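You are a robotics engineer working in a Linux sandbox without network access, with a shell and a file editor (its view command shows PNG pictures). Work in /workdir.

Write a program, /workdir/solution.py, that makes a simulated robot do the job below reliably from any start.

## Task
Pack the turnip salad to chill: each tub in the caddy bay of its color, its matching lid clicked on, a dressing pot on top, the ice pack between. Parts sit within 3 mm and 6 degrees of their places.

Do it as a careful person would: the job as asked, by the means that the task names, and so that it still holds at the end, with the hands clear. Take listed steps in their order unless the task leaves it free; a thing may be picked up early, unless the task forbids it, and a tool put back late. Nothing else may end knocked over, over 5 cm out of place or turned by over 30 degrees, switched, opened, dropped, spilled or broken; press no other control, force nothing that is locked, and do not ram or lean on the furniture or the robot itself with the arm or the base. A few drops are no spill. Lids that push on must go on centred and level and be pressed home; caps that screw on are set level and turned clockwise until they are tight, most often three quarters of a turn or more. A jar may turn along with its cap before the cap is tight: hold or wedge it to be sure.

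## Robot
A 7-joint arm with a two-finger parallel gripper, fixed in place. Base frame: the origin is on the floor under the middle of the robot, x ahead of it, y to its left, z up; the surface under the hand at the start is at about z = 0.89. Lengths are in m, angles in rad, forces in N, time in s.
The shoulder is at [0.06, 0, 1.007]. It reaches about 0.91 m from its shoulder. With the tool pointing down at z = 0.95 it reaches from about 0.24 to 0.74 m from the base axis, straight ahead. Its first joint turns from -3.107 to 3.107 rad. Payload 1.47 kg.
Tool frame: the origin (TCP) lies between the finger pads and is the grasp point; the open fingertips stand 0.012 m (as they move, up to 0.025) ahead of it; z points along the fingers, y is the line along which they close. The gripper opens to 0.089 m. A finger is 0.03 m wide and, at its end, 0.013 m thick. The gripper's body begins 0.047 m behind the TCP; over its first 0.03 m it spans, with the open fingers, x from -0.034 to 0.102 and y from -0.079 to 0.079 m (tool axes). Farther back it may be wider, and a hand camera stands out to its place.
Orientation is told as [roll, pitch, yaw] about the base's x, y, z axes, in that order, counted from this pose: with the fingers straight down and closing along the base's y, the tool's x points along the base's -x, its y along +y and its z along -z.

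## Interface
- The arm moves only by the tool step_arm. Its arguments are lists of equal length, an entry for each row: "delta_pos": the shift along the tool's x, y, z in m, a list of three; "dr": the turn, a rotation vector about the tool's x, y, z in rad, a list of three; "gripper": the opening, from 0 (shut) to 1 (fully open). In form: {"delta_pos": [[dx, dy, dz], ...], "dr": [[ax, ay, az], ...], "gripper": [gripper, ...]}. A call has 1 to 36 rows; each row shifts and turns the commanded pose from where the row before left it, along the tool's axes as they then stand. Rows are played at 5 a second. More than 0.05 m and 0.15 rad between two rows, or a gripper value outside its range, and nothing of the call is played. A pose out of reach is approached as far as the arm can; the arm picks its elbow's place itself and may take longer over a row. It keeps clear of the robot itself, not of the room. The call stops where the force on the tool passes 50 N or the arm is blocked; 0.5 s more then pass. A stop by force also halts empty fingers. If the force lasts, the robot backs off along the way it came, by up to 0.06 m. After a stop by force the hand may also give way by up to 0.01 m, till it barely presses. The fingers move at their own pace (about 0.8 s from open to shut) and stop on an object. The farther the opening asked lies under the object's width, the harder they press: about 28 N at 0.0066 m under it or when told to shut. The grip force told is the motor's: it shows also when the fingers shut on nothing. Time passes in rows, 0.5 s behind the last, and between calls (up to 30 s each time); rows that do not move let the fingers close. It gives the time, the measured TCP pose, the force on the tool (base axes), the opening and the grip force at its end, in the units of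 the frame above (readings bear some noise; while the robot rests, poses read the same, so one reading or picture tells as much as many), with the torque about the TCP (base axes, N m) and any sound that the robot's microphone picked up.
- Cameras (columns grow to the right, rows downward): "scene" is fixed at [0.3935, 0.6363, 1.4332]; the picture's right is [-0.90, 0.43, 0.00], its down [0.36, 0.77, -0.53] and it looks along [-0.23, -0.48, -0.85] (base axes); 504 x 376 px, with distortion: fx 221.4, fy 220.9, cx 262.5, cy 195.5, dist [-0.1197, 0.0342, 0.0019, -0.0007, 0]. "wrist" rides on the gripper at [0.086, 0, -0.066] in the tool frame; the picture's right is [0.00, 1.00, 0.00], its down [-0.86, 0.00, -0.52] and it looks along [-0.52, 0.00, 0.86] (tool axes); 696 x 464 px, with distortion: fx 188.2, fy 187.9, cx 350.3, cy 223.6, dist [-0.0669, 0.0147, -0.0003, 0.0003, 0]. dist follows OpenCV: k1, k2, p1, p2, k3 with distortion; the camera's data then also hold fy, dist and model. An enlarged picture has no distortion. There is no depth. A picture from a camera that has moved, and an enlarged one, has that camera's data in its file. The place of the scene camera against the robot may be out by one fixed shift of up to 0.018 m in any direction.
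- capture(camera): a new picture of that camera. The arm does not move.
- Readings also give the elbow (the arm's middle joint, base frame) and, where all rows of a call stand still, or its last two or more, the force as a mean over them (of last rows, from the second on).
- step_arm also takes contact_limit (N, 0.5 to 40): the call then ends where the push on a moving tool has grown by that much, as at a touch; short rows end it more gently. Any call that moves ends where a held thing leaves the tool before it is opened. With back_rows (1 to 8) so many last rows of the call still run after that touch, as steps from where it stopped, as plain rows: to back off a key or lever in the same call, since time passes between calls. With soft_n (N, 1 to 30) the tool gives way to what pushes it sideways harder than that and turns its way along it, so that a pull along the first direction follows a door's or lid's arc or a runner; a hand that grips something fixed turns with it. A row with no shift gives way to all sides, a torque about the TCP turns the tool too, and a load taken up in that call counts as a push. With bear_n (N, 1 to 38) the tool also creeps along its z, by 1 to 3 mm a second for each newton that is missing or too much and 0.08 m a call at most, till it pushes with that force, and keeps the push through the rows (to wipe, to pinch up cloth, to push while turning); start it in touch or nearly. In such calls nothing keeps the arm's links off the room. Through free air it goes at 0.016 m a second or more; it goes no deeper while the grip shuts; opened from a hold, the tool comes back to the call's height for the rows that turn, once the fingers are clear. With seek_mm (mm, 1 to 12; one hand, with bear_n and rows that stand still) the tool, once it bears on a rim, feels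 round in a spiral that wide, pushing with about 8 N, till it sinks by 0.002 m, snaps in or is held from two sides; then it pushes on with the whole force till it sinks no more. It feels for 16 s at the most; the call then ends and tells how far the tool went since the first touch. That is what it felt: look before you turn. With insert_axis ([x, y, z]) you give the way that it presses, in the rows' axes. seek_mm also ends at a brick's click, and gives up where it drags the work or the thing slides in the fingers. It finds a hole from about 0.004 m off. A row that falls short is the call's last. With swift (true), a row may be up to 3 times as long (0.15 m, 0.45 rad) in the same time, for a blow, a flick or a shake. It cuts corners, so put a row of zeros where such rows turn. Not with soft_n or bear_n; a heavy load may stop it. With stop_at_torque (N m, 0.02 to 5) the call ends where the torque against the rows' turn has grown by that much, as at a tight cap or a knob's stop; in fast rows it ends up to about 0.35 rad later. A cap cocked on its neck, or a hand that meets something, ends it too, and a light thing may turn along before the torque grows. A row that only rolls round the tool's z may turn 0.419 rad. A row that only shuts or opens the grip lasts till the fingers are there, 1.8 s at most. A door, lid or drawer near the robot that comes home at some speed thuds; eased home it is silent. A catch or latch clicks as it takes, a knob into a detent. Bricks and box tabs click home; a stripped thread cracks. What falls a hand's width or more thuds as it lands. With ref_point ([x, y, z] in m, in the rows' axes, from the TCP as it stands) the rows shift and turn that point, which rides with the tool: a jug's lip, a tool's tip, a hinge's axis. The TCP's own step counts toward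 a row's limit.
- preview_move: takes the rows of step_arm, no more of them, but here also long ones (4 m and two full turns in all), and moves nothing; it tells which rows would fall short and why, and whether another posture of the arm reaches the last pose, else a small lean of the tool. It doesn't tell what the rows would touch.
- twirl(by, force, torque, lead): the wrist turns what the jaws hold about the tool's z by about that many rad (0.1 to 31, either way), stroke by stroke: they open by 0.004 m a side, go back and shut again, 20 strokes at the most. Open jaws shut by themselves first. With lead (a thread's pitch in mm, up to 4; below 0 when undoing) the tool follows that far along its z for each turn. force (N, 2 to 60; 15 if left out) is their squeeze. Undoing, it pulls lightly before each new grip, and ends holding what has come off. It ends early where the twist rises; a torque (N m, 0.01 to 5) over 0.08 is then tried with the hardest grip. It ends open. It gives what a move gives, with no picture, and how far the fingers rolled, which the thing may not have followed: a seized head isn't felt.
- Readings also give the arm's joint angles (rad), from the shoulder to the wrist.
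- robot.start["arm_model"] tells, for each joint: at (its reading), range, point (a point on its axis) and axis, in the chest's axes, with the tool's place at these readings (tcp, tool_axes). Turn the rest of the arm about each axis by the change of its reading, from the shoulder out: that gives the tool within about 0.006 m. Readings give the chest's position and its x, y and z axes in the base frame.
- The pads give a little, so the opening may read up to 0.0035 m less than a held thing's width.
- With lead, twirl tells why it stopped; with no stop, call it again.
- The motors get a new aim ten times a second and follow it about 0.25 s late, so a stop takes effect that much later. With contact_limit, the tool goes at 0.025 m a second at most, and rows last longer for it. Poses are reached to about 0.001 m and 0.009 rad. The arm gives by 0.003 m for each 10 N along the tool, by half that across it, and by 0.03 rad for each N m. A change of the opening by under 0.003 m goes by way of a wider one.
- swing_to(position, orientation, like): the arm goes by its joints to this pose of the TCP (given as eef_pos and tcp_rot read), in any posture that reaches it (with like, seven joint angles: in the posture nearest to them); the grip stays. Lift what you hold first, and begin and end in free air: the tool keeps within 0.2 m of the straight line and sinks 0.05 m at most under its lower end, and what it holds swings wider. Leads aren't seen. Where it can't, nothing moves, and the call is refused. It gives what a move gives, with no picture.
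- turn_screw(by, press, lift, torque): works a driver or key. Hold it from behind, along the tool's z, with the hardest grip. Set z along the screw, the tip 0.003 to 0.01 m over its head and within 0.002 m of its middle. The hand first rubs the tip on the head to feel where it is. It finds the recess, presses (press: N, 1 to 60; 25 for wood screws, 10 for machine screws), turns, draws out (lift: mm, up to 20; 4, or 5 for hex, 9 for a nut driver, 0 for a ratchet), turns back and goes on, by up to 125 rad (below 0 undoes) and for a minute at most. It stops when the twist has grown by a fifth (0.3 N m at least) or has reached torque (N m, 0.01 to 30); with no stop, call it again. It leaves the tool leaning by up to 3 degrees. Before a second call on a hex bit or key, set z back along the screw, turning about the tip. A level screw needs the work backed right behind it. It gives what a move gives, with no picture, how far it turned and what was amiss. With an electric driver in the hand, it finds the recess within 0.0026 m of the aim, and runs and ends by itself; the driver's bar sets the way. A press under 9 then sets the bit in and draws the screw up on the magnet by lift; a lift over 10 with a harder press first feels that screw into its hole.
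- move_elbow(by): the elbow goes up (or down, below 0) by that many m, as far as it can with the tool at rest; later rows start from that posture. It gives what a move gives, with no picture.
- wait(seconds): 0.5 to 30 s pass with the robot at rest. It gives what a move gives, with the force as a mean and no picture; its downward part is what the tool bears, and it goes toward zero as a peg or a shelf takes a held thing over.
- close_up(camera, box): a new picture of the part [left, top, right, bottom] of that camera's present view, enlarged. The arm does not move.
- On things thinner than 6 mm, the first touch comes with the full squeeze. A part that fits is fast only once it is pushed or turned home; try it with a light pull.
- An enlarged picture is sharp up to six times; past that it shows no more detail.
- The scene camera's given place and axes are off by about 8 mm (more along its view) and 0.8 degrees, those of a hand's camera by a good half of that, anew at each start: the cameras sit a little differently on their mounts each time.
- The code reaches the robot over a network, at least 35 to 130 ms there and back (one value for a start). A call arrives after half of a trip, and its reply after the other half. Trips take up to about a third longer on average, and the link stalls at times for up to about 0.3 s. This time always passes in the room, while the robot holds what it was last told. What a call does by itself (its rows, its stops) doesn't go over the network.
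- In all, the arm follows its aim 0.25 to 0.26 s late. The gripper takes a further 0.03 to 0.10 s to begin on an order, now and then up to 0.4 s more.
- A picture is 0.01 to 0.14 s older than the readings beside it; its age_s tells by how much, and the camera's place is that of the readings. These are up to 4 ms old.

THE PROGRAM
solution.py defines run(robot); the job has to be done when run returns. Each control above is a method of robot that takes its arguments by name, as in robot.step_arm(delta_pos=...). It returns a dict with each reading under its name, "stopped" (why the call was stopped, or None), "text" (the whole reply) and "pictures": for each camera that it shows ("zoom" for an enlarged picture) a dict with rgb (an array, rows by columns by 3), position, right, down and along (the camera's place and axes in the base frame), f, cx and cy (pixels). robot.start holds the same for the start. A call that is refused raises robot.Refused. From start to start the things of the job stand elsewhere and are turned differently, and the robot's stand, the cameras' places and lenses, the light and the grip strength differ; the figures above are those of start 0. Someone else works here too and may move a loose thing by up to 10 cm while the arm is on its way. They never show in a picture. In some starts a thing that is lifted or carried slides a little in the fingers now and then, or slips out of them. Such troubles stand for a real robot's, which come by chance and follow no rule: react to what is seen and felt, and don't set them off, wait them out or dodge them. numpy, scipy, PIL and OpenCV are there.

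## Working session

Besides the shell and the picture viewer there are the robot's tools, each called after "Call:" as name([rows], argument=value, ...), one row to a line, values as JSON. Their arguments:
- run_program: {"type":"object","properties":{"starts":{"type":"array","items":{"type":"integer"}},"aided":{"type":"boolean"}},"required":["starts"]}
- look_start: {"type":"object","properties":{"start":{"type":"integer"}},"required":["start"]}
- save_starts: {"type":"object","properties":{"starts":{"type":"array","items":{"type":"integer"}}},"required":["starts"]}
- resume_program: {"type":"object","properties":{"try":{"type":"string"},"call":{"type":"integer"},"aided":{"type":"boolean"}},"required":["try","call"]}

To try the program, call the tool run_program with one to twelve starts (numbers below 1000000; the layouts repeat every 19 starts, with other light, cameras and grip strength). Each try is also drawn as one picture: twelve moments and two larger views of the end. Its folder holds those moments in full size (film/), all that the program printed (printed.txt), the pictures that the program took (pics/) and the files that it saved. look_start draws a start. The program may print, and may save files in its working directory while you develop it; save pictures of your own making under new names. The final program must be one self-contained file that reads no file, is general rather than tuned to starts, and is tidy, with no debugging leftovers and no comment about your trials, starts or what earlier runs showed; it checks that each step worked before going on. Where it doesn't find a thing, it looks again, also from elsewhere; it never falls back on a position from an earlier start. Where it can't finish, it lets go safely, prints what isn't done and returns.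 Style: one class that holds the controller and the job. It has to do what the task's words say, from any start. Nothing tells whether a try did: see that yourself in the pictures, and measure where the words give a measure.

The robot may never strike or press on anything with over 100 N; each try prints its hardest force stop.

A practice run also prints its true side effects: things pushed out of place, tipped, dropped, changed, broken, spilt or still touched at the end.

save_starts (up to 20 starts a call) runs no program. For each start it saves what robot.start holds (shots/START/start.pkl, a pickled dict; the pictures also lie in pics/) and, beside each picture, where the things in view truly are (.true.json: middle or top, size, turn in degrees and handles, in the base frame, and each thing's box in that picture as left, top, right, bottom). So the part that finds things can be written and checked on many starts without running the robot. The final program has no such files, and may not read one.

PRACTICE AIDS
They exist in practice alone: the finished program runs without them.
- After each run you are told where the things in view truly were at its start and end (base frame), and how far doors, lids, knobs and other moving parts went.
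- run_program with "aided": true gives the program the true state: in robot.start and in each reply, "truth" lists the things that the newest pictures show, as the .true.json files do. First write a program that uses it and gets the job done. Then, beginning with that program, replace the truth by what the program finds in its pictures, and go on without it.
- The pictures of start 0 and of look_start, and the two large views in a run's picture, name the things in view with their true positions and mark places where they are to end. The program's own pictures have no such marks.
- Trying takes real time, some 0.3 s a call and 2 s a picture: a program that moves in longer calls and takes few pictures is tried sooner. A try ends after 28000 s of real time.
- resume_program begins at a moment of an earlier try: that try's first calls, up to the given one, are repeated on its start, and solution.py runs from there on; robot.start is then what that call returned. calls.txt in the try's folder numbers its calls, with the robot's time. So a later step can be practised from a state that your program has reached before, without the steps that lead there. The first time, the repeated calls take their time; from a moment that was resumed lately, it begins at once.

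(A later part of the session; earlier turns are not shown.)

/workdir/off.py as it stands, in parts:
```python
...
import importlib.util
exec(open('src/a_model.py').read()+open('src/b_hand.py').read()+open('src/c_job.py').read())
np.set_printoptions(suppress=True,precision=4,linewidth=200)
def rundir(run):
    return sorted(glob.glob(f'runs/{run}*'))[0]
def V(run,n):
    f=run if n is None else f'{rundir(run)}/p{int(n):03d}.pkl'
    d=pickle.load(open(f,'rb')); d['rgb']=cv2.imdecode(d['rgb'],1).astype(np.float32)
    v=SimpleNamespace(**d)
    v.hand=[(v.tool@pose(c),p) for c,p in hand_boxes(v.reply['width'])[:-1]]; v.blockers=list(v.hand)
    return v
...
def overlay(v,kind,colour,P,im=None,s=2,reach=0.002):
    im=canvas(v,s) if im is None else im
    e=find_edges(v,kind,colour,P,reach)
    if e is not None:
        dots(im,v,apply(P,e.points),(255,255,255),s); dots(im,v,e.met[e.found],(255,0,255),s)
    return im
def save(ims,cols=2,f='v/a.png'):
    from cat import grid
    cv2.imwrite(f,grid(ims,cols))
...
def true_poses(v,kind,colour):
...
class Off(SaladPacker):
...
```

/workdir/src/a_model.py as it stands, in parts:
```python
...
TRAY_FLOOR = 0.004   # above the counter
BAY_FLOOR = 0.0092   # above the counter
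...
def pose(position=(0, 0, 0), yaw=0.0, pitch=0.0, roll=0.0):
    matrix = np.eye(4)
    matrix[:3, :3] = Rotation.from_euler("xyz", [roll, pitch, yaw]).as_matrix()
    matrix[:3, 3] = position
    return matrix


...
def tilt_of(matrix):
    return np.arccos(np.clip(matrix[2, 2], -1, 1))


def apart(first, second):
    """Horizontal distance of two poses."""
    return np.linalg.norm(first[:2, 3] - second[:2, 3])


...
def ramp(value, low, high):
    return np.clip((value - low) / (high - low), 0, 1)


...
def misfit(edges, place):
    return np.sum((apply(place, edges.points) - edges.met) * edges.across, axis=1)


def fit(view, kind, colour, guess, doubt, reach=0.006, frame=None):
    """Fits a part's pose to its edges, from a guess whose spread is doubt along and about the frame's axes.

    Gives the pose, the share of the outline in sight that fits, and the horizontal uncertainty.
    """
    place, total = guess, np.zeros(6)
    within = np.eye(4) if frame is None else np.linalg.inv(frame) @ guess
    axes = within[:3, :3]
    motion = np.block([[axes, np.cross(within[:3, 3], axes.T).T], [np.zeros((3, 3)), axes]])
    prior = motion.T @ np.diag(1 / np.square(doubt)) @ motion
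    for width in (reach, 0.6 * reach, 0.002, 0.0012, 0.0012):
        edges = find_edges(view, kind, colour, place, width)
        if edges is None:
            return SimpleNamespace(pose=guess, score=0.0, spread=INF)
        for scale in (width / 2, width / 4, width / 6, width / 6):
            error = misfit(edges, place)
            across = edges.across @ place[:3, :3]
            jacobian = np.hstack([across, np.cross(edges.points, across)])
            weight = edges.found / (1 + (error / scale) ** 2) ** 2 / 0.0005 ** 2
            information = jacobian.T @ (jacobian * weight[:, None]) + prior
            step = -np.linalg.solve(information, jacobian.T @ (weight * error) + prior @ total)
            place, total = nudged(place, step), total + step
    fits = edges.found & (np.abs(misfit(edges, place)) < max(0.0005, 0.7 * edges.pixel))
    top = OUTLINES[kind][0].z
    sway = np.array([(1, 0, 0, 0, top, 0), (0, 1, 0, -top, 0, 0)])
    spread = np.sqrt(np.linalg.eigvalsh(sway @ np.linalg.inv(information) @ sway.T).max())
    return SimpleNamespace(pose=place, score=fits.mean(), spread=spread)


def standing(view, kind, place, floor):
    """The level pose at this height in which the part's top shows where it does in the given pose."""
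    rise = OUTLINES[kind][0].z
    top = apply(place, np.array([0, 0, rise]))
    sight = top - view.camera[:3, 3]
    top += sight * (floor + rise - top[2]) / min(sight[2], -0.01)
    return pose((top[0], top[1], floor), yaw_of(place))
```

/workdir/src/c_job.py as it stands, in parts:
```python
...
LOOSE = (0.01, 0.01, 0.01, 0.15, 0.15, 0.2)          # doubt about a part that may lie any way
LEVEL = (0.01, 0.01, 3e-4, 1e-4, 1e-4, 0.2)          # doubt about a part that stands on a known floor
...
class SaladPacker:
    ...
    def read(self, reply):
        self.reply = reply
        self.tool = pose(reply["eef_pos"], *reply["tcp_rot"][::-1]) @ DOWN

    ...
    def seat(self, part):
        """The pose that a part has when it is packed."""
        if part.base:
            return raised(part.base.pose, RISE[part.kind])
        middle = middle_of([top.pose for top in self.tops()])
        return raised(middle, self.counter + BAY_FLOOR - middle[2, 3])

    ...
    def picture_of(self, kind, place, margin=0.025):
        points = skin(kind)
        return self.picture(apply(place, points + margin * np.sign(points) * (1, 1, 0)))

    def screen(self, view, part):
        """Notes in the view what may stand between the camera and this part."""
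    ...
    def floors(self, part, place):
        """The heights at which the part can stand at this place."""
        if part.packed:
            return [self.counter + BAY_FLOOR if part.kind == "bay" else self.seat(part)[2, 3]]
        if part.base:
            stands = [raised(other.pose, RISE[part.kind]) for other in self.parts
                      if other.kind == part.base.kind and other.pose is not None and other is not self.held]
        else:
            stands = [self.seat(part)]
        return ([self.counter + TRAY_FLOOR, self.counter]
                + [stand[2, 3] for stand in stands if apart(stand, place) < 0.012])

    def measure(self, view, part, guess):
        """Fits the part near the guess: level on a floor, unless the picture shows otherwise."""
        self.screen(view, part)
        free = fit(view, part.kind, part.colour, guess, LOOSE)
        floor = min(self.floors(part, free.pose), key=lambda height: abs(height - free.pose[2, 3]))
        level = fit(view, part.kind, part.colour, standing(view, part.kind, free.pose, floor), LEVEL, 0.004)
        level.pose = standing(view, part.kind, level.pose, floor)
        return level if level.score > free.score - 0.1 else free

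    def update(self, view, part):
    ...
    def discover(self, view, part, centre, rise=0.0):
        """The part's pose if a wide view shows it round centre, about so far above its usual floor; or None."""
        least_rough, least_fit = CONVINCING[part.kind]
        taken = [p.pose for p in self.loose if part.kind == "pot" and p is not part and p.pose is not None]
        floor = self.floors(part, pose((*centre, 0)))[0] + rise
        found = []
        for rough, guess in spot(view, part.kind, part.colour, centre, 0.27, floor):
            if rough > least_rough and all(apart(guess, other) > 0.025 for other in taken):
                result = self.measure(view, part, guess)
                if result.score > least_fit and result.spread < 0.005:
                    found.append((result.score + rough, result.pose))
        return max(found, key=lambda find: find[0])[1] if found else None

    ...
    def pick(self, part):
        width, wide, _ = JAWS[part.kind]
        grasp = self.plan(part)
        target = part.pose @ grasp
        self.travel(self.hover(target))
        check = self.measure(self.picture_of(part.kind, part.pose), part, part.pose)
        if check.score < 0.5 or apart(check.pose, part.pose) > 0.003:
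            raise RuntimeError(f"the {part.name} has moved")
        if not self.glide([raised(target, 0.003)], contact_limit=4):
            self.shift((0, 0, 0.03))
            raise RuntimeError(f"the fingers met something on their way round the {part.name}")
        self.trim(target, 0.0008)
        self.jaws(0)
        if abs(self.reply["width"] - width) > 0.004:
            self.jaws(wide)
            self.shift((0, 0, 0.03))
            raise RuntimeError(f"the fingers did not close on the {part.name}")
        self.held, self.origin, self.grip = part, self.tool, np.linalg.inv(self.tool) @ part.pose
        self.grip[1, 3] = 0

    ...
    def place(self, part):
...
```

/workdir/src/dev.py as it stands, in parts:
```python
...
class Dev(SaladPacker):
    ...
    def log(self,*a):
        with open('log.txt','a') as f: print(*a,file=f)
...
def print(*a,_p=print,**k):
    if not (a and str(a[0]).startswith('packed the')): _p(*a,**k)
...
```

Call:
run_program(starts=[7,10,1,8], aided=true)

```text
start 7: the program ran to its end; ended at 470 s after 354 calls; force stops 0; side effects: none; picture: runs/014_start7/film.png
truly, at the start (base frame, m): stoneware caddy middle [0.503, 0.288, 0.905], turned -43.0 degrees; red salad tub middle [0.286, 0.448, 0.92], turned -43.0 degrees; dressing pot middle [0.339, 0.36, 0.913], turned -45.0 degrees; yellow salad tub middle [0.259, 0.605, 0.92], turned -44.0 degrees; dressing pot middle [0.372, 0.394, 0.913], turned -45.0 degrees; green salad tub middle [0.351, 0.513, 0.92], turned -45.0 degrees; dressing pot middle [0.406, 0.427, 0.913], turned -45.0 degrees; blue salad tub middle [0.194, 0.54, 0.92], turned -46.0 degrees; dressing pot middle [0.439, 0.46, 0.913], turned -45.0 degrees; ice pack middle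 [0.654, 0.148, 0.937], turned 46.0 degrees; red tub lid middle [0.854, 0.018, 0.904], turned -45.0 degrees; yellow tub lid middle [0.789, -0.049, 0.904], turned -44.0 degrees; green tub lid middle [0.692, 0.045, 0.904], turned -43.0 degrees; blue tub lid middle [0.758, 0.112, 0.904], turned -42.0 degrees; tub tray middle [0.296, 0.503, 0.896], turned -45.0 degrees
truly, at the end (base frame, m): stoneware caddy middle [0.503, 0.288, 0.905], turned -43.0 degrees; red salad tub middle [0.503, 0.369, 0.925], turned -43.0 degrees; dressing pot middle [0.583, 0.294, 0.973], turned -75.0 degrees; yellow salad tub middle [0.583, 0.295, 0.925], turned -42.0 degrees; dressing pot middle [0.423, 0.282, 0.973], turned -45.0 degrees; green salad tub middle [0.424, 0.283, 0.925], turned -43.0 degrees; dressing pot middle [0.504, 0.369, 0.973], turned -45.0 degrees; blue salad tub middle [0.505, 0.209, 0.925], turned -43.0 degrees; dressing pot middle [0.505, 0.208, 0.973], turned -75.0 degrees; ice pack middle [0.504, 0.288, 0.942], turned 137.0 degrees; red tub lid middle [0.503, 0.369, 0.954], turned -43.0 degrees; yellow tub lid middle [0.583, 0.295, 0.954], turned -43.0 degrees; green tub lid middle [0.424, 0.283, 0.954], turned -43.0 degrees; blue tub lid middle [0.505, 0.209, 0.954], turned -43.0 degrees; sponge middle [0.799, 0.247, 0.906]; lid tray middle [0.751, 0.053, 0.896], turned -44.0 degrees
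truly, parts that move: processor speed dial turns from 0 (shut) to 100 (open) degrees: 0 at the start, 0 to 0 on the way, 0 at the end
everything is packed

start 10: the program ran to its end; ended at 473 s after 381 calls; force stops 0; side effects: none; picture: runs/014_start10/film.png
truly, at the start (base frame, m): stoneware caddy middle [0.535, 0.33, 0.905], turned -45.0 degrees; red salad tub middle [0.322, 0.483, 0.92], turned -43.0 degrees; dressing pot middle [0.361, 0.395, 0.913], turned -140.0 degrees; yellow salad tub middle [0.294, 0.641, 0.92], turned -44.0 degrees; dressing pot middle [0.407, 0.429, 0.913], turned -45.0 degrees; green salad tub middle [0.387, 0.548, 0.92], turned -45.0 degrees; dressing pot middle [0.441, 0.462, 0.913], turned -45.0 degrees; blue salad tub middle [0.229, 0.576, 0.92], turned -46.0 degrees; dressing pot middle [0.474, 0.496, 0.913], turned -45.0 degrees; ice pack middle [0.674, 0.205, 0.937], turned 45.0 degrees; red tub lid middle [0.872, 0.071, 0.904], turned -46.0 degrees; yellow tub lid middle [0.805, 0.005, 0.904], turned -45.0 degrees; green tub lid middle [0.71, 0.102, 0.904], turned -44.0 degrees; blue tub lid middle [0.777, 0.168, 0.904], turned -43.0 degrees
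truly, at the end (base frame, m): stoneware caddy middle [0.535, 0.33, 0.905], turned -45.0 degrees; red salad tub middle [0.537, 0.409, 0.925], turned -45.0 degrees; dressing pot middle [0.533, 0.252, 0.973], turned -170.0 degrees; yellow salad tub middle [0.615, 0.333, 0.925], turned -44.0 degrees; dressing pot middle [0.456, 0.327, 0.973], turned -45.0 degrees; green salad tub middle [0.456, 0.327, 0.925], turned -45.0 degrees; dressing pot middle [0.538, 0.409, 0.973], turned -45.0 degrees; blue salad tub middle [0.534, 0.251, 0.925], turned -45.0 degrees; dressing pot middle [0.474, 0.496, 0.913], turned -45.0 degrees; ice pack middle [0.674, 0.205, 0.937], turned 45.0 degrees; red tub lid middle [0.537, 0.409, 0.954], turned -45.0 degrees; yellow tub lid middle [0.805, 0.005, 0.904], turned -45.0 degrees; green tub lid middle [0.456, 0.327, 0.954], turned -44.0 degrees; blue tub lid middle [0.534, 0.251, 0.954], turned -45.0 degrees; tub tray middle [0.331, 0.539, 0.896], turned -45.0 degrees; lid tray middle [0.769, 0.109, 0.896], turned -45.0 degrees
truly, parts that move: processor speed dial turns from 0 (shut) to 100 (open) degrees: 0 at the start, 0 to 0 on the way, 0 at the end
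the yellow tub does not sit in its place
the yellow tub has moved
the yellow tub has moved
the yellow tub has moved
the yellow tub has moved
the yellow bay can't be made out
the yellow bay can't be made out
the yellow bay can't be made out
the yellow bay can't be made out
the yellow bay can't be made out
not packed: yellow tub, yellow lid, pot for the yellow lid, ice pack

start 1: the program ran to its end; ended at 482 s after 344 calls; force stops 0; side effects: none; picture: runs/014_start1/film.png
truly, at the start (base frame, m): stoneware caddy middle [0.43, 0.346, 0.905], turned -41.0 degrees; red salad tub middle [0.216, 0.518, 0.92], turned -43.0 degrees; dressing pot middle [0.252, 0.436, 0.913], turned 63.0 degrees; yellow salad tub middle [0.188, 0.676, 0.92], turned -44.0 degrees; dressing pot middle [0.302, 0.464, 0.913], turned -45.0 degrees; green salad tub middle [0.281, 0.583, 0.92], turned -45.0 degrees; dressing pot middle [0.335, 0.497, 0.913], turned -45.0 degrees; blue salad tub middle [0.123, 0.611, 0.92], turned -46.0 degrees; dressing pot middle [0.368, 0.531, 0.913], turned -45.0 degrees; ice pack middle [0.566, 0.242, 0.937], turned 45.0 degrees; red tub lid middle [0.762, 0.094, 0.904], turned 129.0 degrees; yellow tub lid middle [0.698, 0.043, 0.904], turned -45.0 degrees; green tub lid middle [0.603, 0.139, 0.904], turned -44.0 degrees; blue tub lid middle [0.669, 0.205, 0.904], turned -43.0 degrees; tub tray middle [0.225, 0.574, 0.896], turned -45.0 degrees; processor speed dial middle [0.204, 0.804, 0.948], turned to 0.0 degrees (shut 0.0, open 100.0)
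truly, at the end (base frame, m): stoneware caddy middle [0.43, 0.346, 0.905], turned -41.0 degrees; red salad tub middle [0.426, 0.426, 0.925], turned -41.0 degrees; dressing pot middle [0.509, 0.355, 0.973], turned 43.0 degrees; yellow salad tub middle [0.509, 0.355, 0.925], turned -40.0 degrees; dressing pot middle [0.427, 0.426, 0.973], turned -44.0 degrees; green salad tub middle [0.351, 0.338, 0.925], turned -41.0 degrees; dressing pot middle [0.434, 0.267, 0.973], turned -75.0 degrees; blue salad tub middle [0.434, 0.267, 0.925], turned -41.0 degrees; dressing pot middle [0.351, 0.338, 0.973], turned -41.0 degrees; ice pack middle [0.429, 0.347, 0.942], turned 140.0 degrees; red tub lid middle [0.426, 0.426, 0.954], turned 139.0 degrees; yellow tub lid middle [0.509, 0.355, 0.954], turned -40.0 degrees; green tub lid middle [0.351, 0.338, 0.954], turned -41.0 degrees; blue tub lid middle [0.434, 0.267, 0.954], turned -41.0 degrees; sponge middle [0.728, 0.318, 0.906]; lid tray middle [0.661, 0.146, 0.896], turned -45.0 degrees
truly, parts that move: processor speed dial turns from 0 (shut) to 100 (open) degrees: 0 at the start, 0 to 0 on the way, 0 at the end
everything is packed

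start 8: the program ran to its end; ended at 442 s after 327 calls; force stops 0; side effects: none; picture: runs/014_start8/film.png
truly, at the start (base frame, m): stoneware caddy middle [0.496, 0.35, 0.905], turned -42.0 degrees; red salad tub middle [0.263, 0.519, 0.92], turned -44.0 degrees; dressing pot middle [0.314, 0.431, 0.913], turned -46.0 degrees; yellow salad tub middle [0.238, 0.678, 0.92], turned -45.0 degrees; dressing pot middle [0.348, 0.464, 0.913], turned -46.0 degrees; green salad tub middle [0.329, 0.583, 0.92], turned -46.0 degrees; dressing pot middle [0.381, 0.497, 0.913], turned -46.0 degrees; blue salad tub middle [0.171, 0.614, 0.92], turned -47.0 degrees; dressing pot middle [0.415, 0.529, 0.913], turned -46.0 degrees; ice pack middle [0.636, 0.239, 0.937], turned 44.0 degrees; red tub lid middle [0.833, 0.103, 0.904], turned -47.0 degrees; yellow tub lid middle [0.765, 0.038, 0.904], turned -46.0 degrees; green tub lid middle [0.671, 0.135, 0.904], turned -45.0 degrees; blue tub lid middle [0.739, 0.2, 0.904], turned -44.0 degrees; lid tray middle [0.73, 0.142, 0.896], turned -46.0 degrees
truly, at the end (base frame, m): stoneware caddy middle [0.496, 0.35, 0.905], turned -42.0 degrees; red salad tub middle [0.494, 0.431, 0.925], turned -42.0 degrees; dressing pot middle [0.416, 0.345, 0.973], turned -76.0 degrees; yellow salad tub middle [0.575, 0.356, 0.925], turned -42.0 degrees; dressing pot middle [0.494, 0.431, 0.973], turned -46.0 degrees; green salad tub middle [0.417, 0.345, 0.925], turned -42.0 degrees; dressing pot middle [0.381, 0.497, 0.913], turned -46.0 degrees; blue salad tub middle [0.497, 0.271, 0.925], turned -43.0 degrees; dressing pot middle [0.498, 0.271, 0.973], turned -77.0 degrees; ice pack middle [0.636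, 0.239, 0.937], turned 44.0 degrees; red tub lid middle [0.494, 0.431, 0.954], turned -42.0 degrees; yellow tub lid middle [0.765, 0.038, 0.904], turned -46.0 degrees; green tub lid middle [0.417, 0.345, 0.954], turned -42.0 degrees; blue tub lid middle [0.497, 0.271, 0.954], turned -43.0 degrees; tub tray middle [0.273, 0.575, 0.896], turned -46.0 degrees; lid tray middle [0.73, 0.142, 0.896], turned -46.0 degrees
truly, parts that move: processor speed dial turns from 0 (shut) to 100 (open) degrees: 0 at the start, 0 to 0 on the way, 0 at the end
the red tub does not sit in its place
the yellow tub does not sit in its place
the yellow tub has moved
the yellow tub has moved
the yellow tub has moved
the yellow tub has moved
the yellow bay can't be made out
the yellow bay can't be made out
the yellow bay can't be made out
the yellow bay can't be made out
the yellow bay can't be made out
not packed: yellow tub, yellow lid, pot for the yellow lid, ice pack
```

```bash
cd /workdir; sed -n 1,75p runs/014_start10/log.txt | cut -c1-180 | grep -v discover; echo; grep -n -A14 -B3 "grip red tub" runs/014_start8/log.txt | cut -c1-180 | head -60
```

```text
  unwind [ 1.22 -0.5  -0.57  1.75 -0.27  1.82 -2.5 ] [ 0.81 -0.42 -0.32  1.76 -0.14  1.78 -2.66] 4.5 
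  sights 20
  calib [-5.37  0.19  3.62  3.88  1.37 -3.37  0.25] [0.28 0.63 0.89]
  unwind [ 1.27 -0.21 -0.67  1.98 -0.05  0.88 -0.19] [ 0.16 -0.17  0.34  1.98  0.23  0.9  -0.39] 7.3 
  unwind [ 0.22 -0.13  0.92  1.88 -0.06  0.92  0.39] [ 1.33 -0.08 -0.13  1.88 -0.23  0.94  0.51] 4.7 
STEP prepare  True call 24 t 46.4 cpu 15 elb 1.24 j1 1.33
  p9 update red tub True sc 0.93 sp 0.09 z 0.8942 tilt 0.0 err [-0.4 -0.1  0.2] yaw 0.1 truetilt 0
  p10 hover red tub sc 0.83 off 0.3
  p11 update red bay True sc 1.00 sp 0.09 z 0.8994 tilt 0.0 err [-0.7 -0.4  0.4] yaw 0.3 truetilt 0
  p12 grip red tub d [-0.6  0.2  0.3] [ 0.1 -0.3  0.2] pitch 0.0 err [-0.3  0.4  0.2] yaw 0.0 truetilt 0
  lower True off [ 0.3 -0.8 -0.3] F [0.8, -0.5, -1.0] [0.0, 0.02, -0.01]
  p13 update red tub True sc 0.93 sp 0.09 z 0.8994 tilt 0.0 err [-0.4 -0.5  0.4] yaw -0.3 truetilt 0
STEP pack red tub True call 57 t 84.2 cpu 16 elb 1.20 j1 1.34
  p14 update yellow tub True sc 0.97 sp 0.09 z 0.8942 tilt 0.0 err [-0.2 -0.2  0.2] yaw 0.1 truetilt 0
  p15 hover yellow tub sc 0.88 off 1.7
  p16 update yellow bay True sc 0.99 sp 0.13 z 0.8994 tilt 0.0 err [ 0.1 -0.   0.4] yaw 0.2 truetilt 0
  p17 grip yellow tub d [-0.9 -0.1  0.5] [ 0.2 -0.4  0.3] pitch 0.2 err [ 0.5 -0.1  0.2] yaw -0.2 truetilt 0
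  lower True off [ 0.8 -0.4 -0.6] F [0.2, -0.8, -0.3] [0.01, -0.04, 0.01]
  p18 update yellow tub True sc 0.85 sp 0.29 z 0.8988 tilt 6.2 err [-1.8 -1.8 -0.4] yaw -0.2 truetilt 0
TROUBLE call 80 t 113.9: the yellow tub does not sit in its place
STEP pack yellow tub False call 80 t 113.9 cpu 18 elb 1.18 j1 1.34
  p19 update yellow tub True sc 0.80 sp 0.31 z 0.8989 tilt 8.2 err [-1.7 -2.2 -0.3] yaw -0.1 truetilt 0
  p20 hover yellow tub sc 0.89 off 6.1
TROUBLE call 84 t 121.4: the yellow tub has moved
STEP pack yellow tub False call 84 t 121.4 cpu 19 elb 1.16 j1 1.34
  p21 update yellow tub True sc 0.78 sp 0.31 z 0.8993 tilt 9.1 err [-1.9 -2.4 -0.1] yaw -0.2 truetilt 0
  unwind [ 1.43  0.73 -1.06  1.29  0.25  1.31  1.21] [ 0.98  0.55 -0.34  1.07 -0.22  1.48  1.42] 3.0 
  p22 hover yellow tub sc 0.97 off 7.1
TROUBLE call 90 t 127.5: the yellow tub has moved
STEP pack yellow tub False call 90 t 127.5 cpu 19 elb 1.16 j1 1.43
  p23 update yellow tub True sc 0.88 sp 0.29 z 0.8989 tilt 6.6 err [-1.6 -1.6 -0.2] yaw -0.2 truetilt 0
  p24 hover yellow tub sc 0.96 off 4.9
TROUBLE call 94 t 130.7: the yellow tub has moved
STEP pack yellow tub False call 94 t 130.7 cpu 20 elb 1.16 j1 1.43
  p25 update yellow tub True sc 0.86 sp 0.30 z 0.8987 tilt 7.0 err [-1.5 -1.9 -0.5] yaw -0.2 truetilt 0
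  p26 hover yellow tub sc 1.00 off 4.8
TROUBLE call 98 t 133.8: the yellow tub has moved
STEP pack yellow tub False call 98 t 133.8 cpu 20 elb 1.16 j1 1.43
  p27 update green tub True sc 0.98 sp 0.08 z 0.8942 tilt 0.0 err [0.  0.1 0.2] yaw 0.1 truetilt 0
  p28 hover green tub sc 0.99 off 0.4
  p29 update green bay True sc 0.97 sp 0.09 z 0.8994 tilt 0.0 err [ 0.3 -0.7  0.4] yaw 0.4 truetilt 0
  p30 grip green tub d [-0.2  0.3 -0. ] [-0.1  0.1 -0.2] pitch 0.0 err [-0.1 -0.7  0.7] yaw 0.5 truetilt 0
  lower True off [ 0.4 -0.4  0.1] F [0.5, -0.7, 0.5] [-0.07, -0.05, 0.02]
  p31 update green tub True sc 0.94 sp 0.09 z 0.8994 tilt 0.0 err [-0.  -0.   0.4] yaw 0.5 truetilt 0
STEP pack green tub True call 122 t 161.3 cpu 22 elb 1.16 j1 1.43
  p32 update blue tub True sc 1.00 sp 0.09 z 0.8942 tilt 0.0 err [ 0.2 -0.3  0.2] yaw 0.1 truetilt 0
  p33 hover blue tub sc 1.00 off 0.4
  p34 update blue bay True sc 1.00 sp 0.09 z 0.8994 tilt 0.0 err [ 0.6 -0.3  0.4] yaw 0.4 truetilt 0
  p35 grip blue tub d [ 0.2  0.4 -0.1] [-0.2  0.1 -0.2] pitch -0.0 err [0.1 0.2 0.3] yaw -0.4 truetilt 0
  lower False off [-1.3 -0.5  8.5] F [1.3, 1.4, -1.5] [0.01, -0.04, -0.08]
  p36 update blue bay True sc 0.92 sp 0.09 z 0.8994 tilt 0.0 err [ 0.5 -0.4  0.4] yaw 0.4 truetilt 0
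  p37 grip blue tub d [ 0.1  0.  -0.1] [ 0.   0.1 -0.1] pitch -0.0 err [ 0.3 -0.1  0.4] yaw 0.1 truetilt 0
  lower True off [ 0.5  0.4 -0. ] F [0.3, 0.7, 0.4] [-0.03, -0.01, 0.02]
  p38 update blue tub True sc 0.89 sp 0.09 z 0.8994 tilt 0.0 err [ 0.4 -0.4  0.4] yaw 0.2 truetilt 0
STEP pack blue tub True call 168 t 208.6 cpu 23 elb 1.16 j1 1.43
  p39 update red lid True sc 0.90 sp 0.08 z 0.8942 tilt 0.0 err [-0.   0.3  0.5] yaw -0.2 truetilt 0
  p40 hover red lid sc 0.97 off 0.1
  p41 update red tub True sc 0.98 sp 0.15 z 0.8994 tilt 0.0 err [ 0.3 -0.8  0.4] yaw -0.4 truetilt 0

23-  p9 update red tub True sc 0.88 sp 0.09 z 0.8938 tilt 0.0 err [-0.4  0.4 -0.2] yaw 0.1 truetilt 0
24-  p10 hover red tub sc 0.83 off 0.2
25-  p11 update red bay True sc 1.00 sp 0.09 z 0.8990 tilt 0.0 err [ 0.6  0.1 -0. ] yaw -0.5 truetilt 0
26:  p12 grip red tub d [-0.6 -0.1  0.3] [ 0.1 -0.4  0.2] pitch 0.0 err [-0.  -0.8 -0.5] yaw -0.5 truetilt 0
27-  lower True off [ 0.2  0.4 -0.2] F [1.4, -0.7, 0.4] [-0.07, -0.04, 0.04]
28-  p13 update red tub True sc 0.91 sp 0.28 z 0.8983 tilt 5.6 err [-1.2 -0.9 -0.8] yaw 0.1 truetilt 0
29-TROUBLE call 48 t 76.4: the red tub does not sit in its place
30-STEP pack red tub False call 48 t 76.4 cpu 17 elb 1.22 j1 1.33
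31-  p14 update red tub True sc 0.87 sp 0.09 z 0.8990 tilt 0.0 err [ 0.   0.4 -0. ] yaw -0.3 truetilt 0
32-STEP pack red tub True call 50 t 77.8 cpu 17 elb 1.22 j1 1.33
33-  p15 update yellow tub True sc 0.98 sp 0.10 z 0.8938 tilt 0.0 err [-0.6 -0.8 -0.2] yaw 0.0 truetilt 0
34-  p16 hover yellow tub sc 0.76 off 0.1
35-  p17 update yellow bay True sc 0.99 sp 0.14 z 0.8990 tilt 0.0 err [ 0.  -0.6 -0. ] yaw -0.6 truetilt 0
36-  p18 grip yellow tub d [-0.8 -0.1  0.4] [ 0.  -0.6  0.2] pitch 0.3 err [-0.1 -0.4 -0.6] yaw -0.9 truetilt 0
37-  lower True off [ 0.1 -0.1 -0.2] F [0.2, 0.2, -1.6] [-0.02, 0.01, -0.01]
38-  p19 update yellow tub True sc 0.83 sp 0.29 z 0.8982 tilt 6.7 err [-1.5 -1.  -0.9] yaw 0.1 truetilt 0
39-TROUBLE call 71 t 105.6: the yellow tub does not sit in its place
40-STEP pack yellow tub False call 71 t 105.6 cpu 18 elb 1.17 j1 1.33
```

```bash
cd /workdir; cat > t8.py <<'E'
from off import *
ims=[]
for a in sys.argv[1:]:
    run,n,name=a.split(':'); name=name.replace('_',' ')
    v=V(run,int(n)); o=Off(v); p=o.by[name]; T=min(true_poses(v,p.kind,p.colour),key=lambda P:apart(P,p.pose if p is not o.held else v.tool))
    o.screen(v,p)
    r=fit(v,p.kind,p.colour,T,(1e-3,1e-3,1e-4,1e-4,1e-4,.02),0.002)
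    print(a,'true-level score',round(r.score,2))
    im=overlay(v,p.kind,p.colour,r.pose,s=1,reach=0.003) 
    im=overlay(v,p.kind,p.colour,r.pose,s=2,reach=0.003); ims.append(im)
save(ims,1 if len(ims)<2 else 2)
E
python3 t8.py 014_start10:18:yellow_tub 014_start8:13:red_tub; python3 -c "
import cv2;im=cv2.imread('/workdir/v/a.png');print(im.shape);cv2.imwrite('/workdir/v/a.png',cv2.resize(im,None,fx=.7,fy=.7,interpolation=cv2.INTER_AREA))"
```

```text
014_start10:18:yellow_tub true-level score 0.85
014_start8:13:red_tub true-level score 0.81
(920, 2784, 3)
```

View /workdir/v/a.png

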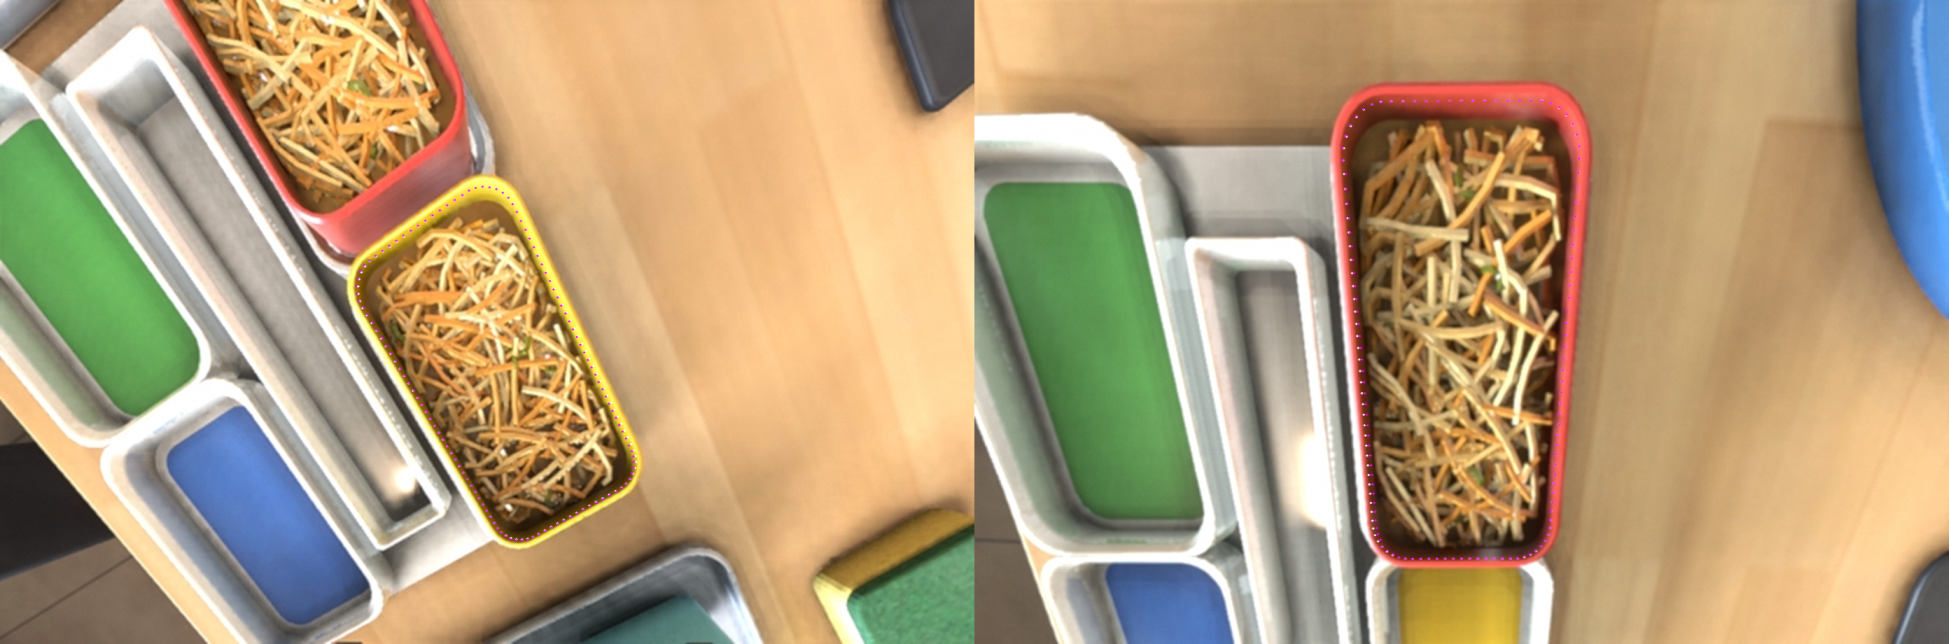

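```bash
cd /workdir; cat > t9.py <<'E'
from off import *
from multiprocessing import Pool
import re
def work(a):
    run,n,name,kind=a
    v=V(run,n); o=Off(v); p=o.by[name]
    if p.pose is None: return None
    o.screen(v,p); guess=p.pose
    T=true_poses(v,p.kind,p.colour)
    if not T: return None
    T=min(T,key=lambda P:apart(P,guess))
    free=fit(v,p.kind,p.colour,guess,LOOSE)
    floor=min(o.floors(p,free.pose),key=lambda h:abs(h-free.pose[2,3]))
    lv=fit(v,p.kind,p.colour,standing(v,p.kind,free.pose,floor),LEVEL,0.004); lv.pose=standing(v,p.kind,lv.pose,floor)
    m=o.measure(v,p,guess)
    return (run,n,name,kind,round(free.score,2),round(np.degrees(tilt_of(free.pose)),1),round((free.pose[2,3]-T[2,3])*1000,1),'| lvl',round(lv.score,2),round((floor-T[2,3])*1000,1),round(apart(lv.pose,T)*1000,1),'| m',round(m.score,2),round(apart(m.pose,T)*1000,1),round(np.degrees(tilt_of(m.pose)),1),round((m.pose[2,3]-T[2,3])*1000,1))
if __name__=='__main__':
    J=[]
    for a in sys.argv[1:]:
      for d in sorted(glob.glob(f'runs/{a}*')):
        for l in open(d+'/log.txt'):
            m=re.match(r'  p(\d+) (update|hover) (.*?) (True |False |sc )',l)
            if m: J.append((d[5:],int(m[1]),m[3],m[2]))
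    R=[r for r in Pool(2).map(work,J) if r]
    print(len(R))
    for r in R:
        if r[8]<.78 or abs(r[9])>1.5 or r[10]>1.3 or r[13]>1.3 or r[14]>1: print(*r)
E
sed -i "s#return sorted(glob.glob(f'runs/{run}\*'))\[0\]#return (glob.glob(f'runs/{run}') or sorted(glob.glob(f'runs/{run}*')))[0]#" off.py; time python3 t9.py 014
```

```text
244
014_start1 80 pot for the blue lid update 1.0 0.4 0.4 | lvl 1.0 -0.1 1.4 | m 1.0 1.4 0.0 -0.1
014_start10 15 yellow tub hover 0.9 1.4 -1.9 | lvl 0.55 -3.8 0.6 | m 0.9 1.6 1.4 -1.9
014_start10 18 yellow tub update 0.86 6.2 -0.2 | lvl 0.71 0.4 0.8 | m 0.86 5.3 6.2 -0.2
014_start10 19 yellow tub update 0.81 8.1 -0.1 | lvl 0.68 0.4 0.6 | m 0.81 6.3 8.1 -0.1
014_start10 21 yellow tub update 0.78 9.0 0.2 | lvl 0.68 0.4 0.8 | m 0.78 7.1 9.0 0.2
014_start10 22 yellow tub hover 0.97 1.7 -0.2 | lvl 0.82 0.4 0.5 | m 0.97 0.5 1.7 -0.2
014_start10 23 yellow tub update 0.88 6.5 -0.1 | lvl 0.7 0.4 0.5 | m 0.88 5.2 6.5 -0.1
014_start10 25 yellow tub update 0.85 6.7 -0.4 | lvl 0.69 0.4 0.7 | m 0.85 5.3 6.7 -0.4
014_start10 70 yellow bay update 0.0 0.0 0.4 | lvl 0.0 0.4 0.1 | m 0.0 0.1 0.0 0.4
014_start10 75 yellow bay update 0.0 0.0 0.4 | lvl 0.0 0.4 0.1 | m 0.0 0.1 0.0 0.4
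014_start10 80 yellow bay update 0.0 0.0 0.4 | lvl 0.0 0.4 0.1 | m 0.0 0.1 0.0 0.4
014_start10 85 yellow bay update 0.0 0.0 0.4 | lvl 0.0 0.4 0.1 | m 0.0 0.1 0.0 0.4
014_start10 90 yellow bay update 0.0 0.0 0.4 | lvl 0.0 0.4 0.1 | m 0.0 0.1 0.0 0.4
014_start7 15 yellow tub hover 0.86 0.7 -0.8 | lvl 0.76 0.4 0.6 | m 0.86 0.8 0.7 -0.8
014_start7 45 blue lid hover 0.89 4.4 -3.9 | lvl 0.71 -3.3 2.4 | m 0.89 2.6 4.4 -3.9
014_start8 14 red tub update 0.95 5.0 -0.5 | lvl 0.84 -0.0 0.4 | m 0.95 3.5 5.0 -0.5
014_start8 16 yellow tub hover 0.81 2.1 -1.8 | lvl 0.76 -0.2 1.0 | m 0.76 1.0 0.0 -0.2
014_start8 19 yellow tub update 0.83 6.7 -0.8 | lvl 0.68 -0.0 0.3 | m 0.83 4.8 6.7 -0.8
014_start8 20 yellow tub update 0.82 7.1 -1.2 | lvl 0.69 -0.0 0.2 | m 0.82 5.1 7.1 -1.2
014_start8 21 yellow tub hover 0.99 0.9 -1.4 | lvl 0.72 -0.0 0.4 | m 0.99 1.3 0.9 -1.4
014_start8 22 yellow tub update 0.81 7.1 -0.7 | lvl 0.69 -0.0 0.1 | m 0.81 5.2 7.1 -0.7
014_start8 23 yellow tub hover 0.99 0.8 -1.2 | lvl 0.72 -0.0 0.1 | m 0.99 1.5 0.8 -1.2
014_start8 24 yellow tub update 0.82 7.4 -0.8 | lvl 0.69 -0.0 0.2 | m 0.82 5.4 7.4 -0.8
014_start8 25 yellow tub hover 0.99 0.8 -1.0 | lvl 0.75 -0.0 0.3 | m 0.99 1.1 0.8 -1.0
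014_start8 26 yellow tub update 0.81 7.5 -0.8 | lvl 0.68 -0.0 0.2 | m 0.81 5.5 7.5 -0.8
014_start8 27 yellow tub hover 0.99 0.9 -1.0 | lvl 0.74 -0.0 0.1 | m 0.99 1.5 0.9 -1.0
014_start8 40 red tub update 0.99 4.5 0.8 | lvl 0.85 -0.0 0.4 | m 0.99 3.2 4.5 0.8
014_start8 69 yellow bay update 0.0 0.0 -0.0 | lvl 0.0 -0.0 0.6 | m 0.0 0.6 0.0 -0.0
014_start8 74 yellow bay update 0.0 0.0 -0.0 | lvl 0.0 -0.0 0.6 | m 0.0 0.6 0.0 -0.0
014_start8 79 yellow bay update 0.0 0.0 -0.0 | lvl 0.0 -0.0 0.6 | m 0.0 0.6 0.0 -0.0
014_start8 84 yellow bay update 0.0 0.0 -0.0 | lvl 0.0 -0.0 0.6 | m 0.0 0.6 0.0 -0.0
014_start8 89 yellow bay update 0.0 0.0 -0.0 | lvl 0.0 -0.0 0.6 | m 0.0 0.6 0.0 -0.0
real	0m51.504s
user	1m37.996s
sys	0m0.315s
```

```bash
cd /workdir; python3 - <<'E'
s=open('src/a_model.py').read()
s=s.replace('''    fits = edges.found & (np.abs(misfit(edges, place)) < max(0.0005, 0.7 * edges.pixel))
''','''    fits = edges.found / (1 + (misfit(edges, place) / max(0.0007, 0.85 * edges.pixel)) ** 4)
''')
open('src/a_model.py','w').write(s)
s=open('src/c_job.py').read()
s=s.replace('''        floor = min(self.floors(part, free.pose), key=lambda height: abs(height - free.pose[2, 3]))
        level = fit(view, part.kind, part.colour, standing(view, part.kind, free.pose, floor), LEVEL, 0.004)
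        level.pose = standing(view, part.kind, level.pose, floor)
        return level if level.score > free.score - 0.1 else free
''','''        options = [(free.score - 0.3 * ramp(free.score, 0.3, 0.9), free)]
        for floor, bonus in self.floors(part, free.pose):
            if abs(floor - free.pose[2, 3]) < 0.015:
                level = fit(view, part.kind, part.colour, standing(view, part.kind, free.pose, floor), LEVEL, 0.004)
                level.pose = standing(view, part.kind, level.pose, floor)
                options.append((level.score + bonus, level))
        return max(options, key=lambda option: option[0])[1]
''')
s=s.replace('''        """The heights at which the part can stand at this place."""
        if part.packed:
            return [self.counter + BAY_FLOOR if part.kind == "bay" else self.seat(part)[2, 3]]
''','''        """The heights at which the part can stand at this place, each with a bonus for how likely it is."""
        if part.packed:
            return [(self.counter + BAY_FLOOR if part.kind == "bay" else self.seat(part)[2, 3], 0.1)]
''')
s=s.replace('''        return ([self.counter + TRAY_FLOOR, self.counter]
                + [stand[2, 3] for stand in stands if apart(stand, place) < 0.012])
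''','''        return ([(stand[2, 3], 0.1) for stand in stands if apart(stand, place) < 0.012]
                or [(self.counter + TRAY_FLOOR, 0.1), (self.counter, 0.0)])
''')
s=s.replace("floor = self.floors(part, pose((*centre, 0)))[0] + rise","floor = rise + (self.floors(part, None)[0][0] if part.packed else self.counter + TRAY_FLOOR)")
s=s.replace('''        check = self.measure(self.picture_of(part.kind, part.pose), part, part.pose)
''','''        check = fit(self.screen(self.picture_of(part.kind, part.pose), part), part.kind, part.colour, part.pose, LEVEL)
''')
open('src/c_job.py','w').write(s)
s=open('t9.py').read()
s=s.replace("floor=min(o.floors(p,free.pose),key=lambda h:abs(h-free.pose[2,3]))","floor=o.floors(p,free.pose)[0][0]")
s=s.replace("m=o.measure(v,p,guess)","m=o.measure(v,p,guess) if kind=='update' else fit(v,p.kind,p.colour,guess,LEVEL)")
s=s.replace("if r[8]<.78 or","if r[4]==0: continue\n        if r[8]<.78 or abs(r[15])>1.5 or")
open('t9.py','w').write(s)
E
python3 t9.py 014; grep -h "TRUTH\|TROUBLE\|lower False" runs/014_start{1,7}/log.txt | cut -c1-170; grep -h "grip" runs/014*/log.txt | cut -c1-150 | awk 'NR%3==0'
```

```text
244
014_start1 80 pot for the blue lid update 1.0 0.4 0.4 | lvl 1.0 -0.1 1.4 | m 1.0 1.4 0.0 -0.1
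014_start10 20 yellow tub hover 0.88 1.0 -0.5 | lvl 0.95 0.4 0.3 | m 0.78 6.9 8.2 -0.2
014_start10 21 yellow tub update 0.85 9.0 0.2 | lvl 0.75 0.4 0.8 | m 0.75 0.8 0.0 0.4
014_start10 22 yellow tub hover 0.97 1.7 -0.2 | lvl 0.9 0.4 0.5 | m 0.68 7.5 9.1 0.2
014_start10 24 yellow tub hover 0.99 0.3 -0.1 | lvl 0.98 0.4 0.4 | m 0.83 5.7 6.6 -0.2
014_start10 26 yellow tub hover 0.99 0.5 -0.9 | lvl 0.92 0.4 0.7 | m 0.83 5.9 7.0 -0.5
014_start8 20 yellow tub update 0.88 7.1 -1.2 | lvl 0.77 -0.0 0.2 | m 0.77 0.2 0.0 -0.0
014_start8 21 yellow tub hover 0.99 0.9 -1.4 | lvl 0.86 -0.0 0.4 | m 0.76 5.2 7.2 -1.4
014_start8 23 yellow tub hover 0.99 0.8 -1.2 | lvl 0.88 -0.0 0.1 | m 0.71 5.0 7.2 -0.8
014_start8 25 yellow tub hover 0.99 0.8 -1.0 | lvl 0.91 -0.0 0.3 | m 0.76 5.6 7.4 -1.0
014_start8 27 yellow tub hover 0.99 0.9 -1.0 | lvl 0.91 -0.0 0.1 | m 0.77 5.4 7.5 -1.0
  p22 grip green tub d [-0.2 -0.1  0.4] [-0.2  0.1 -0.1] pitch 0.0 err [ 0.6 -0.5 -0.5] yaw -0.4 truetilt 0
  p37 grip yellow lid d [ 0.   0.  -0.8] [-0.1  0.4  0.2] pitch 0.01 err [ 0.2 -0.1 -0.5] yaw -0.4 truetilt 0
  p52 grip pot for the red lid d [ 0.1 -0.   2.5] [-0.1 -0.1 -0. ] pitch 0.0 err [-0.  -0.3  0. ] yaw 0.0 truetilt 0
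  p67 grip pot for the blue lid d [-0.3  0.3  0.1] [-0.2 -0.3  0. ] pitch 0.0 err [-0.4 -0.7 -0.1] yaw 0.0 truetilt 0
  p17 grip yellow tub d [-0.9 -0.1  0.5] [ 0.2 -0.4  0.3] pitch 0.2 err [ 0.5 -0.1  0.2] yaw -0.2 truetilt 0
  p37 grip blue tub d [ 0.1  0.  -0.1] [ 0.   0.1 -0.1] pitch -0.0 err [ 0.3 -0.1  0.4] yaw 0.1 truetilt 0
  p52 grip blue lid d [ 0.3  0.  -0.2] [-0.2 -0.1 -0.2] pitch 0.21 err [-0.1  0.2  0.3] yaw 0.3 truetilt 0
  p67 grip pot for the blue lid d [ 0.4  0.1 -0.3] [-0.  -0.3  0. ] pitch 0.0 err [0.4 0.8 0.7] yaw 0.0 truetilt 0
  p22 grip green tub d [-0.3  0.1  0.5] [-0.1  0.  -0.2] pitch 0.0 err [0.3 0.2 0.2] yaw -0.4 truetilt 0
  p37 grip yellow lid d [0.5 0.2 0.3] [-0.3 -0.  -0. ] pitch 0.2 err [-0.7  0.1  0.3] yaw 0.3 truetilt 0
  p52 grip pot for the red lid d [-0.2  0.1 -0.3] [-0.  -0.3 -0. ] pitch -0.0 err [ 0.5 -0.3 -0.1] yaw 0.0 truetilt 0
  p67 grip pot for the blue lid d [ 0.4 -0.1 -0.1] [ 0.  -0.2  0. ] pitch 0.01 err [-0.2 -0.7  0.4] yaw 0.0 truetilt 0
  p18 grip yellow tub d [-0.8 -0.1  0.4] [ 0.  -0.6  0.2] pitch 0.3 err [-0.1 -0.4 -0.6] yaw -0.9 truetilt 0
  p41 grip red lid d [ 0.4 -0.1 -0.1] [ 0.1 -0.1  0.1] pitch 0.37 err [ 0.1 -0.2  0.1] yaw -0.2 truetilt 4
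  p56 grip pot for the red lid d [-0.1 -0.2 -0.4] [ 0.1 -0.6 -0. ] pitch 0.0 err [-0.   0.5  0.2] yaw 0.0 truetilt 0
```

```bash
cd /workdir; grep -B6 -A8 "p41 grip red lid" runs/014_start8/log.txt | cut -c1-170; grep -B4 -A3 "p52 grip pot for the red" runs/014_start1/log.txt | cut -c1-170; grep -h "truetilt [1-9]" runs/014*/log.txt | cut -c1-170; grep -h "^\[" runs/014*/log.txt | sed 's/.*\] [0-9.]* \[/[/' | sed 's/[0-9.]\+/N/g' | sort | uniq -c; grep -c unwind runs/014*/log.txt; tail -qn1 runs/014*/log.txt
```

```text
  lower True off [ 0.3  0.5 -0.2] F [0.1, 0.5, 0.2] [-0.04, -0.05, 0.01]
  p37 update blue tub True sc 0.85 sp 0.09 z 0.8990 tilt 0.0 err [ 0.2 -0.2 -0. ] yaw 0.2 truetilt 0
STEP pack blue tub True call 125 t 174.9 cpu 24 elb 1.17 j1 1.33
  p38 update red lid True sc 0.92 sp 0.07 z 0.8938 tilt 0.0 err [-0.2  0.5  0.1] yaw 0.0 truetilt 0
  p39 hover red lid sc 0.95 off 0.4
  p40 update red tub True sc 0.99 sp 0.57 z 0.8997 tilt 4.3 err [-0.6  0.9  0.7] yaw 0.4 truetilt 0
  p41 grip red lid d [ 0.4 -0.1 -0.1] [ 0.1 -0.1  0.1] pitch 0.37 err [ 0.1 -0.2  0.1] yaw -0.2 truetilt 4
[146 t202.8] [0.4923, 0.4292, 0.9829] [0.1, -2.6, 11.3] 0.039 ['heard: snap']
  lower True off [ 0.2 -0.7 -1.1] F [0.5, -2.1, 8.9] [-0.53, 0.0, -0.01]
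  p42 update red lid True sc 0.91 sp 0.08 z 0.9437 tilt 0.0 err [ 0.2 -0.5  0. ] yaw -0.3 truetilt 0
STEP pack red lid True call 151 t 208.1 cpu 25 elb 1.14 j1 1.33
  p43 update green lid True sc 0.89 sp 0.07 z 0.8938 tilt 0.0 err [ 0.1 -0.2  0.1] yaw -0.1 truetilt 0
  p44 hover green lid sc 0.99 off 0.4
  p45 update green tub True sc 0.89 sp 0.09 z 0.8990 tilt 0.0 err [-0.1  0.1 -0. ] yaw -0.2 truetilt 0
  p46 grip green lid d [ 0.1  0.1 -0.2] [-0.2 -0.1 -0. ] pitch 0.01 err [ 0.1 -0.6  0.1] yaw -0.4 truetilt 0
STEP pack blue lid True call 230 t 319.6 cpu 29 elb 1.15 j1 1.49
  p49 update pot for the red lid True sc 1.00 sp 0.09 z 0.8941 tilt 0.0 err [-0.6  0.2  0.1] yaw 0.0 truetilt 0
  p50 hover pot for the red lid sc 0.98 off 0.8
  p51 update red lid True sc 1.00 sp 0.07 z 0.9433 tilt 0.0 err [ 0.6 -0.2 -0.4] yaw -0.1 truetilt 0
  p52 grip pot for the red lid d [ 0.1 -0.   2.5] [-0.1 -0.1 -0. ] pitch 0.0 err [-0.  -0.3  0. ] yaw 0.0 truetilt 0
  lower True off [0.2 0.  0.2] F [-0.4, -0.2, 0.3] [-0.02, 0.02, 0.0]
  p53 update pot for the red lid True sc 1.00 sp 0.09 z 0.9539 tilt 0.0 err [-0.2 -0.4 -0.1] yaw 0.0 truetilt 0
STEP pack pot for the red lid True call 248 t 348.0 cpu 36 elb 1.15 j1 1.49
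  p75 grip ice pack d [-1.1  0.1  7.4] [-0.   0.1 -0. ] pitch -0.0 err [ 0.4 -0.6 -3.2] yaw 0.0 truetilt 1
  p41 grip red lid d [ 0.4 -0.1 -0.1] [ 0.1 -0.1  0.1] pitch 0.37 err [ 0.1 -0.2  0.1] yaw -0.2 truetilt 4
     14 ['heard: snap']
runs/014_start1/log.txt:4
runs/014_start10/log.txt:5
runs/014_start7/log.txt:4
runs/014_start8/log.txt:6
STEP withdraw  True call 344 t 482.2 cpu 60 elb 1.15 j1 1.49
STEP withdraw  True call 381 t 472.9 cpu 67 elb 1.14 j1 1.43
STEP withdraw  True call 354 t 469.9 cpu 60 elb 1.14 j1 2.22
STEP withdraw  True call 327 t 441.5 cpu 71 elb 1.14 j1 1.56
```

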